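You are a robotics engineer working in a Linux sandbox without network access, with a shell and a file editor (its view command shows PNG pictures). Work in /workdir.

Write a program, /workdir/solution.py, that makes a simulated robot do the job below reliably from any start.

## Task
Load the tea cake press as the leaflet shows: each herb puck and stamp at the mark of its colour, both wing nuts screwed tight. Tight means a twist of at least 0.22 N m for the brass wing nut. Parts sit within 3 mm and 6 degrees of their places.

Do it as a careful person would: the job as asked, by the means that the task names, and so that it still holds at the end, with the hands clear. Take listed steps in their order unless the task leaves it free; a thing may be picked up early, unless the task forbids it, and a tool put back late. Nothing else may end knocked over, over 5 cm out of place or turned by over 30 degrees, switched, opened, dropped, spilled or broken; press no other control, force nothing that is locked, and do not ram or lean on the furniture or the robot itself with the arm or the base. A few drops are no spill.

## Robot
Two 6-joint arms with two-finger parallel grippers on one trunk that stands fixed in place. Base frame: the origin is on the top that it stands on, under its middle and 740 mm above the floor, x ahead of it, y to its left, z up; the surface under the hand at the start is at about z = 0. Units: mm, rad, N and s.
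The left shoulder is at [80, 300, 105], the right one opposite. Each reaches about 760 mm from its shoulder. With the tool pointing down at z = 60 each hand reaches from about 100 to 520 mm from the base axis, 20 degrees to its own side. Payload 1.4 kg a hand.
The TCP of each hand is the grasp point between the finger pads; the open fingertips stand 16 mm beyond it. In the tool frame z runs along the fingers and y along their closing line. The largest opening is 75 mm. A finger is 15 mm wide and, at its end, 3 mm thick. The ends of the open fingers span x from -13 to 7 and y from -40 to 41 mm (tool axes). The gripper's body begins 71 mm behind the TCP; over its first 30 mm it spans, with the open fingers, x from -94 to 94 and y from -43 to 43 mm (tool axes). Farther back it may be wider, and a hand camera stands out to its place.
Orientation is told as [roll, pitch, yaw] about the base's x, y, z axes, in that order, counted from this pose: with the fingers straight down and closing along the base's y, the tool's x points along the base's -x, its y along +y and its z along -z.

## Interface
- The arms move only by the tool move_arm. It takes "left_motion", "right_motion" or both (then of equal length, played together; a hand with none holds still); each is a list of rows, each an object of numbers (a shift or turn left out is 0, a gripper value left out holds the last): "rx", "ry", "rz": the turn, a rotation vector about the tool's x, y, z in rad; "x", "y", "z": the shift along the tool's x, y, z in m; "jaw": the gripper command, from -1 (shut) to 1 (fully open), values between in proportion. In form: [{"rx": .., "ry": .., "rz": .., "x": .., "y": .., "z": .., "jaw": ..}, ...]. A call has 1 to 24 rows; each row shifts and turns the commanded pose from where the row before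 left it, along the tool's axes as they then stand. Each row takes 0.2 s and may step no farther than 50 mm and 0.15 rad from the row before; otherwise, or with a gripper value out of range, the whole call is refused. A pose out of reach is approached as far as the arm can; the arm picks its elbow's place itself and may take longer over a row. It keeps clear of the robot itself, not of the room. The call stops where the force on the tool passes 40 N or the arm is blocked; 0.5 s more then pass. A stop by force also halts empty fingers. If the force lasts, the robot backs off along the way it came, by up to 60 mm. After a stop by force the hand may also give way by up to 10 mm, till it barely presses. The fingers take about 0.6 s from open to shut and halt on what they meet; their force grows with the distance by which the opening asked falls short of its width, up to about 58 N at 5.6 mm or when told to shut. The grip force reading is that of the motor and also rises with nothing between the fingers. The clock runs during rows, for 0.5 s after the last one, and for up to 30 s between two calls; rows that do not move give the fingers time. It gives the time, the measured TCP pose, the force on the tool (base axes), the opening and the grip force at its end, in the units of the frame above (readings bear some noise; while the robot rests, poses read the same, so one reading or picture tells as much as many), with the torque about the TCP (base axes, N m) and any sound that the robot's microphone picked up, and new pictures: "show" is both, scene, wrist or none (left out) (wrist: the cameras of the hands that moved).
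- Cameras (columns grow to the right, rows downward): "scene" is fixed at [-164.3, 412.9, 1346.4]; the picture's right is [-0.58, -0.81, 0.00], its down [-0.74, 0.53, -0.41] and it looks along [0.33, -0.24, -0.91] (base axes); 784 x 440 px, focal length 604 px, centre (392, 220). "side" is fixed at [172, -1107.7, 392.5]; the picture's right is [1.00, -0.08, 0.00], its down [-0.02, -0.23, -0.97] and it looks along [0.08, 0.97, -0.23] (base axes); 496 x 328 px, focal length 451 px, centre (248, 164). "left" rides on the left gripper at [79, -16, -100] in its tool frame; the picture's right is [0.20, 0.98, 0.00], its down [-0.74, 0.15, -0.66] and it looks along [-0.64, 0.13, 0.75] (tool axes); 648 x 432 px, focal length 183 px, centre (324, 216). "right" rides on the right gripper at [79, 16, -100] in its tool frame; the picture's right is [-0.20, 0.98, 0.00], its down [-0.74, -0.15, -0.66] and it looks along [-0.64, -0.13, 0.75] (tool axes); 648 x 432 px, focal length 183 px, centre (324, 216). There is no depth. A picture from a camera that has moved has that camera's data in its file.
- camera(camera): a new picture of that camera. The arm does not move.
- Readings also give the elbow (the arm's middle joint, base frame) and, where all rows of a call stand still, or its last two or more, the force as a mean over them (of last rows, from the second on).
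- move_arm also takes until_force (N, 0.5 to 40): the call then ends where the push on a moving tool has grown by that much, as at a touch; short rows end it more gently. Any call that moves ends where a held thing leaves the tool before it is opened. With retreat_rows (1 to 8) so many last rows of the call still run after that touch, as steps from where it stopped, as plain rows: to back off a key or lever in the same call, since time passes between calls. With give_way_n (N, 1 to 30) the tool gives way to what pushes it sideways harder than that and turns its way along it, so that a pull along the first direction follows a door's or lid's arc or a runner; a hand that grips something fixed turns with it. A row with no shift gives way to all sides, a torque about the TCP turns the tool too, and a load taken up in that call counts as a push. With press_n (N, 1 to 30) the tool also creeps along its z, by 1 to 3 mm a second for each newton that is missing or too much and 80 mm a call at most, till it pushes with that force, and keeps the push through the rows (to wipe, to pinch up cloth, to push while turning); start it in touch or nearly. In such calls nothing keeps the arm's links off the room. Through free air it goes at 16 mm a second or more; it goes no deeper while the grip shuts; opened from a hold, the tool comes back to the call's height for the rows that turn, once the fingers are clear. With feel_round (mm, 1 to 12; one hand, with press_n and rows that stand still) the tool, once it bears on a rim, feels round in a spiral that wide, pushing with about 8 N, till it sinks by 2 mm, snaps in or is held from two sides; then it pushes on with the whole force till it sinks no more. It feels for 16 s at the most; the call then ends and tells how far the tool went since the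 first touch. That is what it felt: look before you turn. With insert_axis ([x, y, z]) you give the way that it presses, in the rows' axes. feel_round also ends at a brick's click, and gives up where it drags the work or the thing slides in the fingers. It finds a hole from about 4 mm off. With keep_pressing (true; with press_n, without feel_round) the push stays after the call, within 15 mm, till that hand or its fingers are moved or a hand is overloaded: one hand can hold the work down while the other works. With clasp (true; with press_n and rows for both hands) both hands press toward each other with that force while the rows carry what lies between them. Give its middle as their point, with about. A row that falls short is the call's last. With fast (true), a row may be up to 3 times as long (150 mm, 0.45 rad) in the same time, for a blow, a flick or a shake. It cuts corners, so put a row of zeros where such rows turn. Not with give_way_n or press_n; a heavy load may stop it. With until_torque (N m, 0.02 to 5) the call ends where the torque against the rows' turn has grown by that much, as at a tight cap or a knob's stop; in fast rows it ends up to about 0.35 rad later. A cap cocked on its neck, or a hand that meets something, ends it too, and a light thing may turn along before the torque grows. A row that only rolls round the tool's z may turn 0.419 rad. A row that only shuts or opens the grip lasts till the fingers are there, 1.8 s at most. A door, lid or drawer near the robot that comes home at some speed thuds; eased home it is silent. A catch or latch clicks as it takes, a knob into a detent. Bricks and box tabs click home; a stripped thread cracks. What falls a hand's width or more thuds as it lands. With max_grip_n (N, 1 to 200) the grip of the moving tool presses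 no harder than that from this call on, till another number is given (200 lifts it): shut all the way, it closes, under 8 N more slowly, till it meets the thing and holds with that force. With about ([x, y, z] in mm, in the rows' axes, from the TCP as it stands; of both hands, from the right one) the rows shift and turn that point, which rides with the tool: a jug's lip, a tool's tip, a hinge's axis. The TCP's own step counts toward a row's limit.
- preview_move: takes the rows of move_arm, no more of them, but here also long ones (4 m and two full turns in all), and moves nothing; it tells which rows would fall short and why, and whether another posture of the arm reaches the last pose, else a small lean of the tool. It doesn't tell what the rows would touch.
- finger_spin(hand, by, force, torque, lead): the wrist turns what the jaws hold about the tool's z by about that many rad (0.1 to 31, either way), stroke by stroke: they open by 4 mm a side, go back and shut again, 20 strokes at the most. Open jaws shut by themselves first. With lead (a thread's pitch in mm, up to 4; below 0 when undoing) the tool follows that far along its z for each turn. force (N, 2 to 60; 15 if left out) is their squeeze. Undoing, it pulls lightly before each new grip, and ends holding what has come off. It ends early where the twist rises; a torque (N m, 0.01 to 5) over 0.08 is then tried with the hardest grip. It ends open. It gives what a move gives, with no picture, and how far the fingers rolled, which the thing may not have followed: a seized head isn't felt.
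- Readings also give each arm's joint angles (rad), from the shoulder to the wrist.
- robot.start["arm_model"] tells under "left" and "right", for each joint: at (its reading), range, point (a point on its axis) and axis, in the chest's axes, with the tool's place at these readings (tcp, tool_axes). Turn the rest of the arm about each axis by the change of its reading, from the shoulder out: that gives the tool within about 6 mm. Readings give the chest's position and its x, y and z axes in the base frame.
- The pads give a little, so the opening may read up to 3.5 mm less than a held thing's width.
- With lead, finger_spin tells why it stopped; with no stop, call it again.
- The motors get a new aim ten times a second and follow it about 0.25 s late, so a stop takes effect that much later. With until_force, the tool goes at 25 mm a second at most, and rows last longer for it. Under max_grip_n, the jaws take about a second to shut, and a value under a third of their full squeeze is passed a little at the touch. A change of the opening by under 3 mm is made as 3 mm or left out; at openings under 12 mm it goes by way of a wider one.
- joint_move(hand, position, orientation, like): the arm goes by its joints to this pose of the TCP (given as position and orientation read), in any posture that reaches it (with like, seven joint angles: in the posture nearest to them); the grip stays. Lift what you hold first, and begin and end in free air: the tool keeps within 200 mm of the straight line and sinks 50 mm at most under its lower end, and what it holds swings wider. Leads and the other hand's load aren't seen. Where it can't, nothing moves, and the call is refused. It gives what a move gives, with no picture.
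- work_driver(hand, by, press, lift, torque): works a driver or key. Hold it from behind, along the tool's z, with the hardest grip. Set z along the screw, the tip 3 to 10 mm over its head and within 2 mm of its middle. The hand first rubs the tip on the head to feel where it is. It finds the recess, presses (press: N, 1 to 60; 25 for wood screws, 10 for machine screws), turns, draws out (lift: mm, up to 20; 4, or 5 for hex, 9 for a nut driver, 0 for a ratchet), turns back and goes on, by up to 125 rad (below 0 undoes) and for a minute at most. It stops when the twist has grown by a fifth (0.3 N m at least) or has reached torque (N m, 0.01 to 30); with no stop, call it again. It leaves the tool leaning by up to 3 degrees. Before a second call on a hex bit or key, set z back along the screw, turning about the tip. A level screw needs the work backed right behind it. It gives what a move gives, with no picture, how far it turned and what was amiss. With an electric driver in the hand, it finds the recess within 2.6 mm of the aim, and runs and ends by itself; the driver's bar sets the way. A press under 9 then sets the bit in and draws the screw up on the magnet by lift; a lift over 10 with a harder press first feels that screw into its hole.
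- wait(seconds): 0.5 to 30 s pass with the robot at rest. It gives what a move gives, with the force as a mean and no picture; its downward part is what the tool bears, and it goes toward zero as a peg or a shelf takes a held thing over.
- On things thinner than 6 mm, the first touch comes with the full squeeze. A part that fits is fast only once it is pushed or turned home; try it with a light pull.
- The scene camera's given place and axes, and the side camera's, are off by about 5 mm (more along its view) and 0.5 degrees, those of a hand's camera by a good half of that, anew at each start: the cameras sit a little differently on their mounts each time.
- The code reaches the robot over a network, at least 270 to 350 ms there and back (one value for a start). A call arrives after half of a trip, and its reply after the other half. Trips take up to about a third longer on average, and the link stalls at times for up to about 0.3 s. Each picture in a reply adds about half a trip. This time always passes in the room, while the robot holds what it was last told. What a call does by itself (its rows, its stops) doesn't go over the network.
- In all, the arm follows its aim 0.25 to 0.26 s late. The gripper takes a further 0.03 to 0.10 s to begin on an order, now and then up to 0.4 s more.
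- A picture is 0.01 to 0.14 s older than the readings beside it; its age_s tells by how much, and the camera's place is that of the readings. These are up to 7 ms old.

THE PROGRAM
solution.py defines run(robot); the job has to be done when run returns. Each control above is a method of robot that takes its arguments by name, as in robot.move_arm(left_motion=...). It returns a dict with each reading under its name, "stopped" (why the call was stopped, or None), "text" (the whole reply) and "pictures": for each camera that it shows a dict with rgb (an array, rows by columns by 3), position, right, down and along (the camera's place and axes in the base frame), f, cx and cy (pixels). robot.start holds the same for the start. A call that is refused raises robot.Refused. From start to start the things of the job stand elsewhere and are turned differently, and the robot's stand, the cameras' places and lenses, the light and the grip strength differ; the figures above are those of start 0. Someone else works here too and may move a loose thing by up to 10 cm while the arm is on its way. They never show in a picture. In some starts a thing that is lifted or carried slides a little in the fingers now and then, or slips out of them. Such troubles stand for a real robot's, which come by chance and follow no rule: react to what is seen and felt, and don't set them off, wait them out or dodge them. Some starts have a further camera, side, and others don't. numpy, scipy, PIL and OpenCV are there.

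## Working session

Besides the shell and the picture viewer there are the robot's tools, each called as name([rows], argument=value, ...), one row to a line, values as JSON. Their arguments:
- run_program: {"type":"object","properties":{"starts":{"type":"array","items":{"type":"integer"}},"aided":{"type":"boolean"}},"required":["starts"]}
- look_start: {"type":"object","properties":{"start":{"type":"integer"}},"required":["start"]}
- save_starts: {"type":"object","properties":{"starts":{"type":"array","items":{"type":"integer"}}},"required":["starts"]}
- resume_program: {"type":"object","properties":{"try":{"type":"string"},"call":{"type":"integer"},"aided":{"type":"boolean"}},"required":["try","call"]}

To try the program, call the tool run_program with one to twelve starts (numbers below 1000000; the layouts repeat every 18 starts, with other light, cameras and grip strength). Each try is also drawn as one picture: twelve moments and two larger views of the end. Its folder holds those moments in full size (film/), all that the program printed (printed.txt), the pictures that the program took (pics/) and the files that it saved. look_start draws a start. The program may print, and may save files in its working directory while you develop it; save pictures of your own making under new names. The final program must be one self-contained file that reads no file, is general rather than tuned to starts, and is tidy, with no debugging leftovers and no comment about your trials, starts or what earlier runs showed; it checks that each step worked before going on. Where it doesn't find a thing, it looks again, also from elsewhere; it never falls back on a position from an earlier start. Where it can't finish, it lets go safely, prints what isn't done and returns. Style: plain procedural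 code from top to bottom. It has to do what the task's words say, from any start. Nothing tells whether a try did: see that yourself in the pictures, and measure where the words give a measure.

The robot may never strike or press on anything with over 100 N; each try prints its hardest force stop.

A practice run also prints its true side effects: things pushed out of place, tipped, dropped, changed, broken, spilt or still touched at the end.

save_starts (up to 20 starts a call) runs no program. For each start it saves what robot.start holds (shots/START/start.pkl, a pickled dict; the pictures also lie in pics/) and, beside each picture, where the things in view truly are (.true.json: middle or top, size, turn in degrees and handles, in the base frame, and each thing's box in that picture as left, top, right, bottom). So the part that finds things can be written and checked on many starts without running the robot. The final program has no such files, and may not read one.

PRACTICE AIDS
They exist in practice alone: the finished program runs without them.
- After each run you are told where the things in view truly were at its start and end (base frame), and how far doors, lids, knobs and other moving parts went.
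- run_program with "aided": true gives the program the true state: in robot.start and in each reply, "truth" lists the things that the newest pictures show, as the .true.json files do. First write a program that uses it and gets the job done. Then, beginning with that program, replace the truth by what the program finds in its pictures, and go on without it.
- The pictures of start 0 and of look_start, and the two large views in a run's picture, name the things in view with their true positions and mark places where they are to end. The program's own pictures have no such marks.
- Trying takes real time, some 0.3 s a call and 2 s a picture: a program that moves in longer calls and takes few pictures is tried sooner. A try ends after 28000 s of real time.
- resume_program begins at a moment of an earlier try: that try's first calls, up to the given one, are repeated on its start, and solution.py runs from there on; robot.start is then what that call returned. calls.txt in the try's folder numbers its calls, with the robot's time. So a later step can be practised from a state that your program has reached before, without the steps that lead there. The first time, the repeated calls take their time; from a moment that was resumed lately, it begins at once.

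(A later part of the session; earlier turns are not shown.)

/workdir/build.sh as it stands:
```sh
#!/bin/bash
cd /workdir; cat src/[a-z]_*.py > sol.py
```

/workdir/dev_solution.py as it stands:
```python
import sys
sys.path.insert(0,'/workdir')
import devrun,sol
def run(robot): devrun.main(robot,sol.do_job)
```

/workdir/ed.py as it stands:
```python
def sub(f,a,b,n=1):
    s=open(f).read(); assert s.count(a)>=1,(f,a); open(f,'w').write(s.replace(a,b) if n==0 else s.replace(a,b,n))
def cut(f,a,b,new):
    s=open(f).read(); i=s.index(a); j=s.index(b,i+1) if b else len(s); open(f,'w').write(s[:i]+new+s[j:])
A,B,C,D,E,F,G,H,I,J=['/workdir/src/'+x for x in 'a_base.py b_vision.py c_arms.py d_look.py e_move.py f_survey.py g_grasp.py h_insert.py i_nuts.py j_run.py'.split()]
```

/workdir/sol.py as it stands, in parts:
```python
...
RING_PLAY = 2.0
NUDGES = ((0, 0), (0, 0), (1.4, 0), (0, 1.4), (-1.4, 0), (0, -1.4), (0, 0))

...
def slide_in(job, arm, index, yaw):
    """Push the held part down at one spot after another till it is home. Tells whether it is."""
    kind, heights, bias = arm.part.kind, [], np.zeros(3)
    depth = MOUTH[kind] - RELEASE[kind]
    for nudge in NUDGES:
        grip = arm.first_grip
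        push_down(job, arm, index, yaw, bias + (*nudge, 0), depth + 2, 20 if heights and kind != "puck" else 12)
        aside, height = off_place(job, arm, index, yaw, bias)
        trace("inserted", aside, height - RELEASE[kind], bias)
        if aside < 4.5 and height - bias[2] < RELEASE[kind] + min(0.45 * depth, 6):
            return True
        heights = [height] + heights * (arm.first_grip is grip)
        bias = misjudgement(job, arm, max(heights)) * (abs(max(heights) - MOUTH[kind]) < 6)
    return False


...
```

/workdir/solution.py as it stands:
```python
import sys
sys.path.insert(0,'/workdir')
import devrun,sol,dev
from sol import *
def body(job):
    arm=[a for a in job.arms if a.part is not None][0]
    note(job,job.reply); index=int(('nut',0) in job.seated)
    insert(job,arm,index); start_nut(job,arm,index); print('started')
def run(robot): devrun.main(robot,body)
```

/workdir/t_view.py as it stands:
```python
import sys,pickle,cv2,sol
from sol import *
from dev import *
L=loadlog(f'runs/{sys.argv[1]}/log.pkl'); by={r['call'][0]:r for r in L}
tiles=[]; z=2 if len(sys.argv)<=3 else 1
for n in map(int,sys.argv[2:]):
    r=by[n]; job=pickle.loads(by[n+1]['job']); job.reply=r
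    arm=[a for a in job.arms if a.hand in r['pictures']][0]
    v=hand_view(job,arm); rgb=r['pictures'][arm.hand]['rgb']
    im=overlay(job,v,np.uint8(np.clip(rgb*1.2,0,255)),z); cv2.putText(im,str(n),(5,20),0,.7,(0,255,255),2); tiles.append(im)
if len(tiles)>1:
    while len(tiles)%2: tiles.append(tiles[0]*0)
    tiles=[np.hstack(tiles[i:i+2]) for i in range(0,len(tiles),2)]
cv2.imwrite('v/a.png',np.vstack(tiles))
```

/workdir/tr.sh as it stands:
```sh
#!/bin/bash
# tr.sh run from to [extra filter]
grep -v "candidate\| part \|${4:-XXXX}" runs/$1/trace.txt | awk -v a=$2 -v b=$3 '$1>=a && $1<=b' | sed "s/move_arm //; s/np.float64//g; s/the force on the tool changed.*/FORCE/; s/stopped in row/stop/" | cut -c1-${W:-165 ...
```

resume_program(try="042_start39", call=304, aided=true)

```text
start 39: the program ran to its end; ended at 706 s after 11 calls; force stops 0; side effects: none; picture: runs/044_start39/film.png
truly, at the start (base frame, mm): press bed middle [279.0, 140.0, 59.0], turned -3.0 degrees; mould ring middle [234.0, 441.0, 25.0], turned -90.0 degrees; hawthorn puck middle [305.0, 275.0, 16.0], turned -90.0 degrees; red stamp middle [367.0, -192.0, 27.0], turned -95.0 degrees; mould ring middle [234.0, 358.0, 25.0], turned -90.0 degrees; chrysanthemum puck middle [307.0, 460.0, 16.0], turned 160.0 degrees; yellow stamp middle [311.0, -324.0, 27.0], turned 49.0 degrees; mould ring middle [234.0, 275.0, 25.0], turned -90.0 degrees; mint puck middle [307.0, 367.0, 16.0], turned 77.0 degrees; green stamp middle [341.0, -138.0, 27.0], turned -90.0 degrees; press beam middle [367.0, 358.0, 15.0], turned -90.0 degrees; black collar middle [277.0, -213.0, 15.0], turned -128.0 degrees; black collar middle [404.0, -239.0, 7.0], turned 180.0 degrees;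 brass wing nut middle [283.0, -105.0, 20.0], turned 150.0 degrees; brass wing nut middle [236.0, -307.0, 20.0], turned 102.0 degrees; mould board middle [294.0, 358.0, 6.0], turned -90.0 degrees
truly, at the end (base frame, mm): press bed middle [279.0, 140.0, 59.0], turned -3.0 degrees; mould ring middle [333.0, 138.0, 35.0], turned -115.0 degrees; hawthorn puck middle [225.0, 143.0, 32.0], turned -127.0 degrees; red stamp middle [227.0, 143.0, 59.0], turned -65.0 degrees; mould ring middle [279.0, 140.0, 35.0], turned -154.0 degrees; chrysanthemum puck middle [280.0, 139.0, 32.0], turned 56.0 degrees; yellow stamp middle [279.0, 140.0, 59.0], turned 116.0 degrees; mould ring middle [226.0, 143.0, 35.0], turned -131.0 degrees; mint puck middle [332.0, 138.0, 32.0], turned 54.0 degrees; green stamp middle [334.0, 138.0, 59.0], turned -24.0 degrees; press beam middle [279.0, 139.0, 85.0], turned 177.0 degrees; black collar middle [177.0, 145.0, 99.0], turned -93.0 degrees; black collar middle [381.0, 134.0, 99.0], turned -106.0 degrees; brass wing nut middle [381.0, 134.0, 126.0], turned 49.0 degrees; brass wing nut middle [178.0, 146.0, 118.0], turned 38.0 degrees; press leaflet middle [586.0, -50.0, 133.0], turned -99.0 degrees
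started
calls 315 pics 7 real 36 s cpu 3 clock 705.5
```

```bash
cd /workdir && ./tr.sh 044_start39 300 320 landmark; echo "042_start334 290" > resume.txt
```

```text
305 > left 24  [285.5 83.0 169.1] F [0.4 -0.2 -0.4] Mz -0.02 gap 18.70 58.70 
306 > left 13  [381.0 130.4 148.8] F [3.5 -1.1 1.8] Mz -0.01 gap 18.70 59.00 
306 TRUTH collar [102.2 -0.7 92.0] tilt 0 yaw -106.00
306 TRUTH nut [102.4 -5.6 132.0] tilt 1 yaw 86.00
306 held nut 0.46 1.00 0.66 [0.7 -0.1 1.0 | -0.2 -0.2 -0.3]
306 slid nut 0.47 [0.5 -0.1 1.5 | -0.2 -0.3 -0.3]
306 ERR [-1.9 0.3 23.7 | 0.2 -0.4 -0.4]
307 > left 2  [375.2 131.7 140.3] F [2.6 -0.7 -0.7] Mz -0.01 gap 18.70 59.10 
307 TRUTH collar [102.2 -0.7 92.0] tilt 0 yaw -106.00
307 TRUTH nut [96.4 -5.0 124.0] tilt 1 yaw 87.00
307 held nut 0.40 1.00 0.66 [0.9 0.1 0.6 | -0.1 -0.2 -0.3]
307 slid nut 0.40 [1.1 0.1 0.5 | -0.1 -0.7 -0.4]
307 ERR [-0.9 5.9 14.8 | 0.2 0.2 -0.0]
308 > left 2  [375.6 132.3 142.2] F [-1.1 0.0 -2.0] Mz 0.00 gap 18.70 59.00 
308 TRUTH collar [102.2 -0.7 92.0] tilt 0 yaw -106.00
308 TRUTH nut [96.3 -4.0 126.0] tilt 1 yaw 87.00
308 held nut 0.37 1.00 0.66 [0.8 0.1 0.7 | -0.1 -0.1 -0.5]
308 slid nut 0.37 [0.7 0.0 0.9 | -0.1 -0.1 -0.5]
308 ERR [-0.4 5.4 17.3 | 0.0 0.2 -0.1]
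309 > left 3 {'until_force': 20} [374.8 132.4 134.2] F [2.8 0.7 5.1] Mz 0.01 gap 18.70 59.30 
309 TRUTH collar [102.2 -0.7 92.0] tilt 0 yaw -106.00
309 TRUTH nut [96.3 -4.0 118.0] tilt 0 yaw 87.00
309 held nut 0.42 1.00 0.66 [0.8 0.0 0.7 | -0.1 -0.1 -0.5]
309 slid nut 0.42 [1.1 0.1 0.2 | -0.2 -0.5 -0.5]
309 ERR [-0.5 6.1 9.1 | 0.1 0.7 0.0]
309 gauged -2.87 [-0.2 0.7 -2.9]
310 > left 2  [381.3 133.7 136.3] F [-1.9 0.3 -1.5] Mz -0.03 gap 18.70 59.80 
310 TRUTH collar [102.2 -0.7 92.0] tilt 0 yaw -106.00
310 TRUTH nut [102.3 -2.7 120.0] tilt 1 yaw 87.00
310 held nut 0.44 1.00 0.66 [0.7 -0.0 1.0 | -0.2 -0.2 -0.4]
310 slid nut 0.45 [0.5 -0.1 1.6 | -0.1 -0.3 -0.3]
310 ERR [1.2 -0.2 10.7 | 0.1 -0.4 0.1]
311 > left 3 {'until_force': 20} [380.9 133.9 130.0] F [-0.1 3.4 5.0] Mz -0.02 gap 18.70 59.50 
311 TRUTH collar [102.2 -0.7 92.0] tilt 0 yaw -106.00
311 TRUTH nut [102.2 -0.7 115.0] tilt 0 yaw 87.00
311 held nut 0.39 1.00 0.66 [0.8 0.0 0.6 | -0.0 0.7 -0.6]
311 slid nut 0.40 [0.3 -0.0 1.4 | 0.0 1.6 -0.6]
311 ERR [3.1 -0.3 5.0 | -0.3 0.2 0.3]
311 inserted 2.48 -3.54 sunk 4.17 4.07
312 > left 1  [380.8 133.8 129.8] F [1.7 3.2 10.3] Mz -0.06 gap 18.70 59.30 
312 TRUTH collar [102.2 -0.7 92.0] tilt 0 yaw -106.00
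312 TRUTH nut [102.2 -0.7 115.0] tilt 0 yaw 87.00
313 > left 6 {'until_torque': 0.25} [380.6 134.7 131.0] F [3.6 1.6 6.8] Mz 0.07 gap 18.70 58.60 
313 TRUTH collar [102.2 -0.7 92.0] tilt 0 yaw -106.00
313 TRUTH nut [102.2 -0.7 114.0] tilt 0 yaw 49.00
314 > left 1  [381.1 133.8 128.0] F [-1.7 0.9 -1.0] Mz 0.02 gap 60.10 0.00 
314 TRUTH collar [102.2 -0.7 92.0] tilt 0 yaw -106.00
314 TRUTH nut [102.2 -0.7 114.0] tilt 0 yaw 49.00
315 > left 3 {'fast': True} [380.8 131.5 129.0] F [1.5 -1.0 0.6] Mz 0.01 gap 60.10 0.00 
315 TRUTH collar [102.2 -0.7 92.0] tilt 0 yaw -106.00
315 TRUTH nut [102.2 -0.7 114.0] tilt 0 yaw 49.00
315 nut 0.56 [-0.5 -1.3 2.5 | -0.1 -0.0 0.8] [102.9 1.8 113.2] 0.22 0.16
```

resume_program(try="042_start334", call=290, aided=true)

```text
start 334: the program ran to its end; ended at 680 s after 13 calls; force stops 0; side effects: none; picture: runs/045_start334/film.png
truly, at the start (base frame, mm): press bed middle [280.0, 177.0, 59.0], turned -7.0 degrees; mould ring middle [224.0, 559.0, 25.0], turned 43.0 degrees; hawthorn puck middle [310.0, 426.0, 16.0], turned -7.0 degrees; red stamp middle [373.0, -119.0, 27.0], turned 10.0 degrees; mould ring middle [231.0, 466.0, 25.0], turned -86.0 degrees; chrysanthemum puck middle [297.0, 553.0, 16.0], turned -86.0 degrees; yellow stamp middle [304.0, -217.0, 27.0], turned -84.0 degrees; mould ring middle [237.0, 383.0, 25.0], turned -86.0 degrees; mint puck middle [306.0, 501.0, 16.0], turned -67.0 degrees; green stamp middle [364.0, -43.0, 27.0], turned -104.0 degrees; press beam middle [364.0, 474.0, 15.0], turned -86.0 degrees; black collar middle [295.0, -57.0, 15.0], turned 85.0 degrees; black collar middle [275.0, -147.0, 15.0], turned 91.0 degrees; brass wing nut middle [305.0, -14.0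, 20.0], turned 148.0 degrees; brass wing nut middle [236.0, -187.0, 20.0], turned 166.0 degrees; mould board middle [291.0, 470.0, 6.0], turned -86.0 degrees
truly, at the end (base frame, mm): press bed middle [280.0, 177.0, 59.0], turned -7.0 degrees; mould ring middle [335.0, 170.0, 35.0], turned -4.0 degrees; red stamp middle [226.0, 182.0, 59.0], turned 36.0 degrees; mould ring middle [280.0, 176.0, 35.0], turned 177.0 degrees; yellow stamp middle [279.0, 176.0, 59.0], turned -172.0 degrees; mould ring middle [226.0, 183.0, 35.0], turned -155.0 degrees; green stamp middle [335.0, 171.0, 59.0], turned -160.0 degrees; press beam middle [280.0, 177.0, 85.0], turned 173.0 degrees; black collar middle [382.0, 164.0, 99.0], turned -101.0 degrees; brass wing nut middle [382.0, 165.0, 126.0], turned 104.0 degrees; brass wing nut middle [179.0, 189.0, 118.0], turned -134.0 degrees; press leaflet middle [594.0, 83.0, 133.0], turned -82.0 degrees; stamp board middle [296.0, -109.0, 6.0], turned -104.0 degrees; mould board middle [291.0, 470.0, 6.0], turned -86.0 degrees
started
calls 303 pics 10 real 61 s cpu 4 clock 680.0
```

```bash
cd /workdir && ./tr.sh 045_start334 280 320 landmark
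```

```text
291 > left 16  [382.5 162.3 151.2] F [0.7 -0.3 0.4] Mz 0.01 gap 18.30 55.50 
291 TRUTH nut [102.6 1.5 121.0] tilt 4 yaw 144.00
291 held nut 0.12 0.30 0.64 [1.3 0.7 0.8 | -0.1 0.3 -0.6]
291 slid nut 0.43 [-1.7 0.0 -9.8 | -0.3 0.1 -0.5]
291 ERR [-0.7 0.2 15.8 | 0.4 0.3 -0.5]
292 > left 2  [385.9 166.8 152.3] F [-1.7 0.9 -1.2] Mz 0.01 gap 18.30 54.70 
292 TRUTH nut [104.2 4.7 122.0] tilt 5 yaw 144.00
292 held nut 0.35 0.88 0.75 [-0.0 -0.3 -0.2 | -0.2 0.5 0.4]
292 slid nut 0.35 [1.4 -0.1 -1.3 | -0.2 -0.5 0.2]
292 ERR [-0.2 3.8 16.8 | -0.3 0.4 0.4]
293 > left 2  [386.7 167.9 151.3] F [1.3 -0.5 0.2] Mz 0.00 gap 18.30 55.80 
293 TRUTH nut [105.1 5.8 121.0] tilt 4 yaw 144.00
293 held nut 0.35 0.87 0.75 [0.0 -0.2 -0.1 | -0.4 0.8 0.5]
293 slid nut 0.34 [-0.4 -0.2 -0.0 | -0.3 1.8 0.5]
293 ERR [-0.1 5.1 16.0 | -0.0 0.7 0.0]
294 > left 2  [388.6 169.5 150.7] F [0.5 -0.3 -0.9] Mz 0.00 gap 18.30 55.20 
294 TRUTH nut [106.9 7.1 120.0] tilt 5 yaw 144.00
294 held nut 0.35 0.90 0.75 [-0.2 -0.4 -0.0 | -0.3 0.1 0.5]
294 slid nut 0.35 [1.0 -0.2 -1.1 | -0.4 -0.5 0.4]
294 ERR [0.9 7.2 15.3 | -0.2 -0.7 -0.3]
295 > left 3 {'until_force': 20} [387.7 168.1 146.6] F [2.7 -0.7 10.4] Mz -0.04 gap 18.30 55.80 
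295 TRUTH collar [102.8 -0.5 92.0] tilt 0 yaw -101.00
295 TRUTH nut [106.8 8.1 117.0] tilt 5 yaw 144.00
295 held nut 0.37 0.92 0.72 [0.0 -0.3 -0.3 | -0.1 -0.1 0.5]
295 slid nut 0.38 [-0.9 -0.3 0.7 | -0.0 0.4 0.6]
295 ERR [0.9 7.1 11.9 | 0.2 -1.1 0.1]
295 gauged -0.09 [0.0 -0.0 -0.1]
296 > left 2  [384.4 163.5 148.0] F [2.2 -0.8 0.6] Mz -0.02 gap 18.30 56.10 
296 TRUTH collar [102.8 -0.5 92.0] tilt 0 yaw -101.00
296 TRUTH nut [104.3 3.7 118.0] tilt 4 yaw 144.00
296 held nut 0.46 0.87 0.75 [-0.1 -0.3 -0.0 | -0.3 0.0 0.4]
296 slid nut 0.46 [-0.9 -0.3 0.5 | -0.4 2.1 0.6]
296 ERR [-0.3 2.4 13.0 | 0.2 0.7 0.1]
297 > left 2  [382.5 161.8 149.9] F [5.0 -1.7 2.5] Mz -0.04 gap 18.30 56.30 
297 TRUTH nut [102.6 1.5 119.0] tilt 5 yaw 144.00
297 held nut 0.37 0.87 0.75 [-0.3 -0.1 0.0 | -0.4 0.4 -0.1]
297 slid nut 0.38 [0.0 -0.5 -0.1 | -0.2 -0.0 1.1]
297 ERR [-0.8 -0.2 14.2 | -0.3 0.7 -0.6]
298 > left 2  [382.3 161.1 150.9] F [1.0 -0.5 -0.5] Mz 0.06 gap 18.30 56.00 
298 TRUTH nut [102.7 0.5 120.0] tilt 5 yaw 145.00
298 held nut 0.31 0.91 0.75 [-0.1 -0.3 -0.1 | -0.1 -0.4 0.5]
298 slid nut 0.31 [0.2 -0.3 -0.3 | -0.2 -0.7 0.5]
298 ERR [0.1 -1.5 15.2 | 0.0 -0.6 0.6]
299 > left 3 {'until_force': 20} [382.7 161.6 144.3] F [1.7 -0.6 7.5] Mz 0.01 gap 18.30 56.00 
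299 TRUTH collar [102.8 -0.5 92.0] tilt 0 yaw -101.00
299 TRUTH nut [102.7 0.5 115.0] tilt 3 yaw 144.00
299 held nut 0.41 0.88 0.75 [0.0 -0.3 -0.0 | -0.3 -0.0 0.6]
299 slid nut 0.42 [-0.1 -0.4 0.1 | -0.4 0.1 0.7]
299 ERR [0.3 -1.0 9.5 | 0.1 -0.6 0.5]
299 inserted 1.05 1.05 sunk 2.37 2.64
300 > left 1  [382.6 161.9 143.8] F [1.5 -0.5 9.4] Mz 0.05 gap 18.30 56.00 
300 TRUTH collar [102.8 -0.5 92.0] tilt 0 yaw -101.00
300 TRUTH nut [102.7 0.5 115.0] tilt 3 yaw 144.00
301 > left 6 {'until_torque': 0.25} [383.3 161.4 143.3] F [2.0 -1.2 9.2] Mz 0.05 gap 18.30 56.10 
301 TRUTH collar [102.8 -0.5 92.0] tilt 0 yaw -101.00
301 TRUTH nut [102.7 0.5 114.0] tilt 0 yaw 104.00
302 > left 1  [383.2 161.4 143.2] F [-1.2 0.7 -1.2] Mz -0.01 gap 59.50 0.20 
302 TRUTH collar [102.8 -0.5 92.0] tilt 0 yaw -101.00
302 TRUTH nut [102.7 0.5 114.0] tilt 0 yaw 104.00
303 > left 2 {'fast': True} [383.8 162.9 132.0] F [2.0 -0.4 1.9] Mz 0.01 gap 59.50 0.00 
303 TRUTH collar [102.8 -0.5 92.0] tilt 0 yaw -101.00
303 TRUTH nut [102.7 0.5 114.0] tilt 0 yaw 104.00
303 nut 0.54 [0.1 -0.1 0.5 | 0.0 -0.0 1.9] [101.7 -0.8 115.3] 0.22 0.17
```

```bash
cd /workdir && grep landmark runs/044_start39/trace.txt | cut -c1-120; python t_view.py 044_start39 309
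```

```text
306 landmark bed 0.81 0.57 14.66 [0.7 4.5 3.1 | 0.4 -0.4 -0.2]
307 landmark bed 0.76 0.55 2.64 [-0.0 0.4 0.5 | 0.1 -0.2 0.0]
308 landmark bed 0.77 0.55 0.85 [0.1 0.2 -0.4 | -0.0 -0.1 -0.0]
309 landmark bed 0.76 0.55 4.06 [-0.2 0.7 0.5 | 0.2 -0.0 -0.1]
310 landmark bed 0.77 0.58 4.14 [0.7 0.4 1.0 | 0.1 -0.1 0.0]
311 landmark bed 0.78 0.46 6.73 [-0.7 -1.2 -0.3 | -0.1 0.1 -0.3]
315 landmark bed 0.70 0.29 14.65 [0.9 5.2 -0.3 | 0.1 -0.0 0.1]
315 landmark bed 0.72 0.29 1.70 [1.0 5.3 -0.9 | -0.2 -0.2 -0.0]
```

View /workdir/v/a.png

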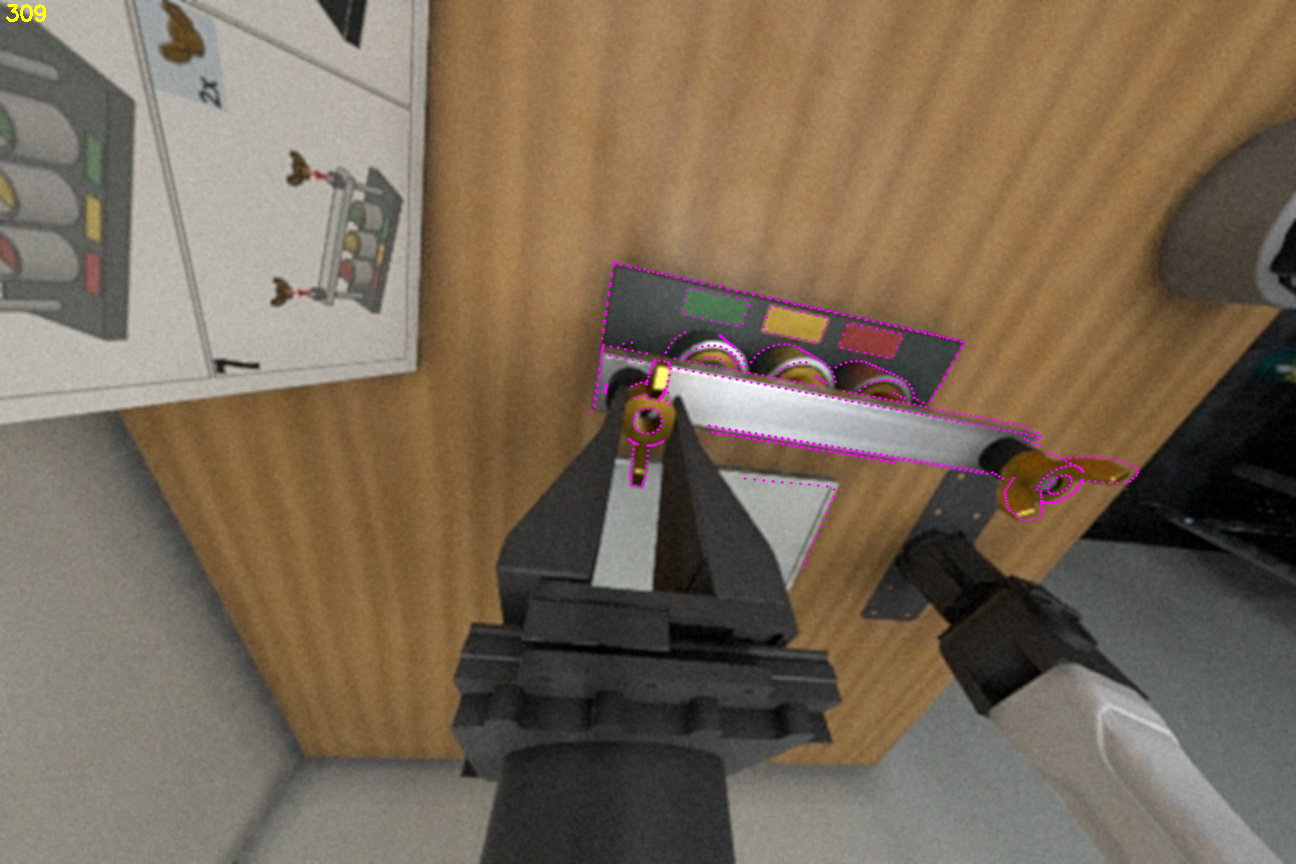

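```bash
cd /workdir && python - <<'E'
from ed import *
sub(H,'NUDGES = ((0, 0), (0, 0), (1.4, 0), (0, 1.4), (-1.4, 0), (0, -1.4), (0, 0))','NUDGES = ((0, 0), (0, 0), (1.4, 0), (0, 1.4), (-1.4, 0), (0, -1.4), (-2, -2), (2, -2), (2, 2), (-2, 2))')
sub(H,'aside < 4.5','aside < 7',0)
E
./build.sh; cp dev_solution.py solution.py
```

```text
(no output)
```

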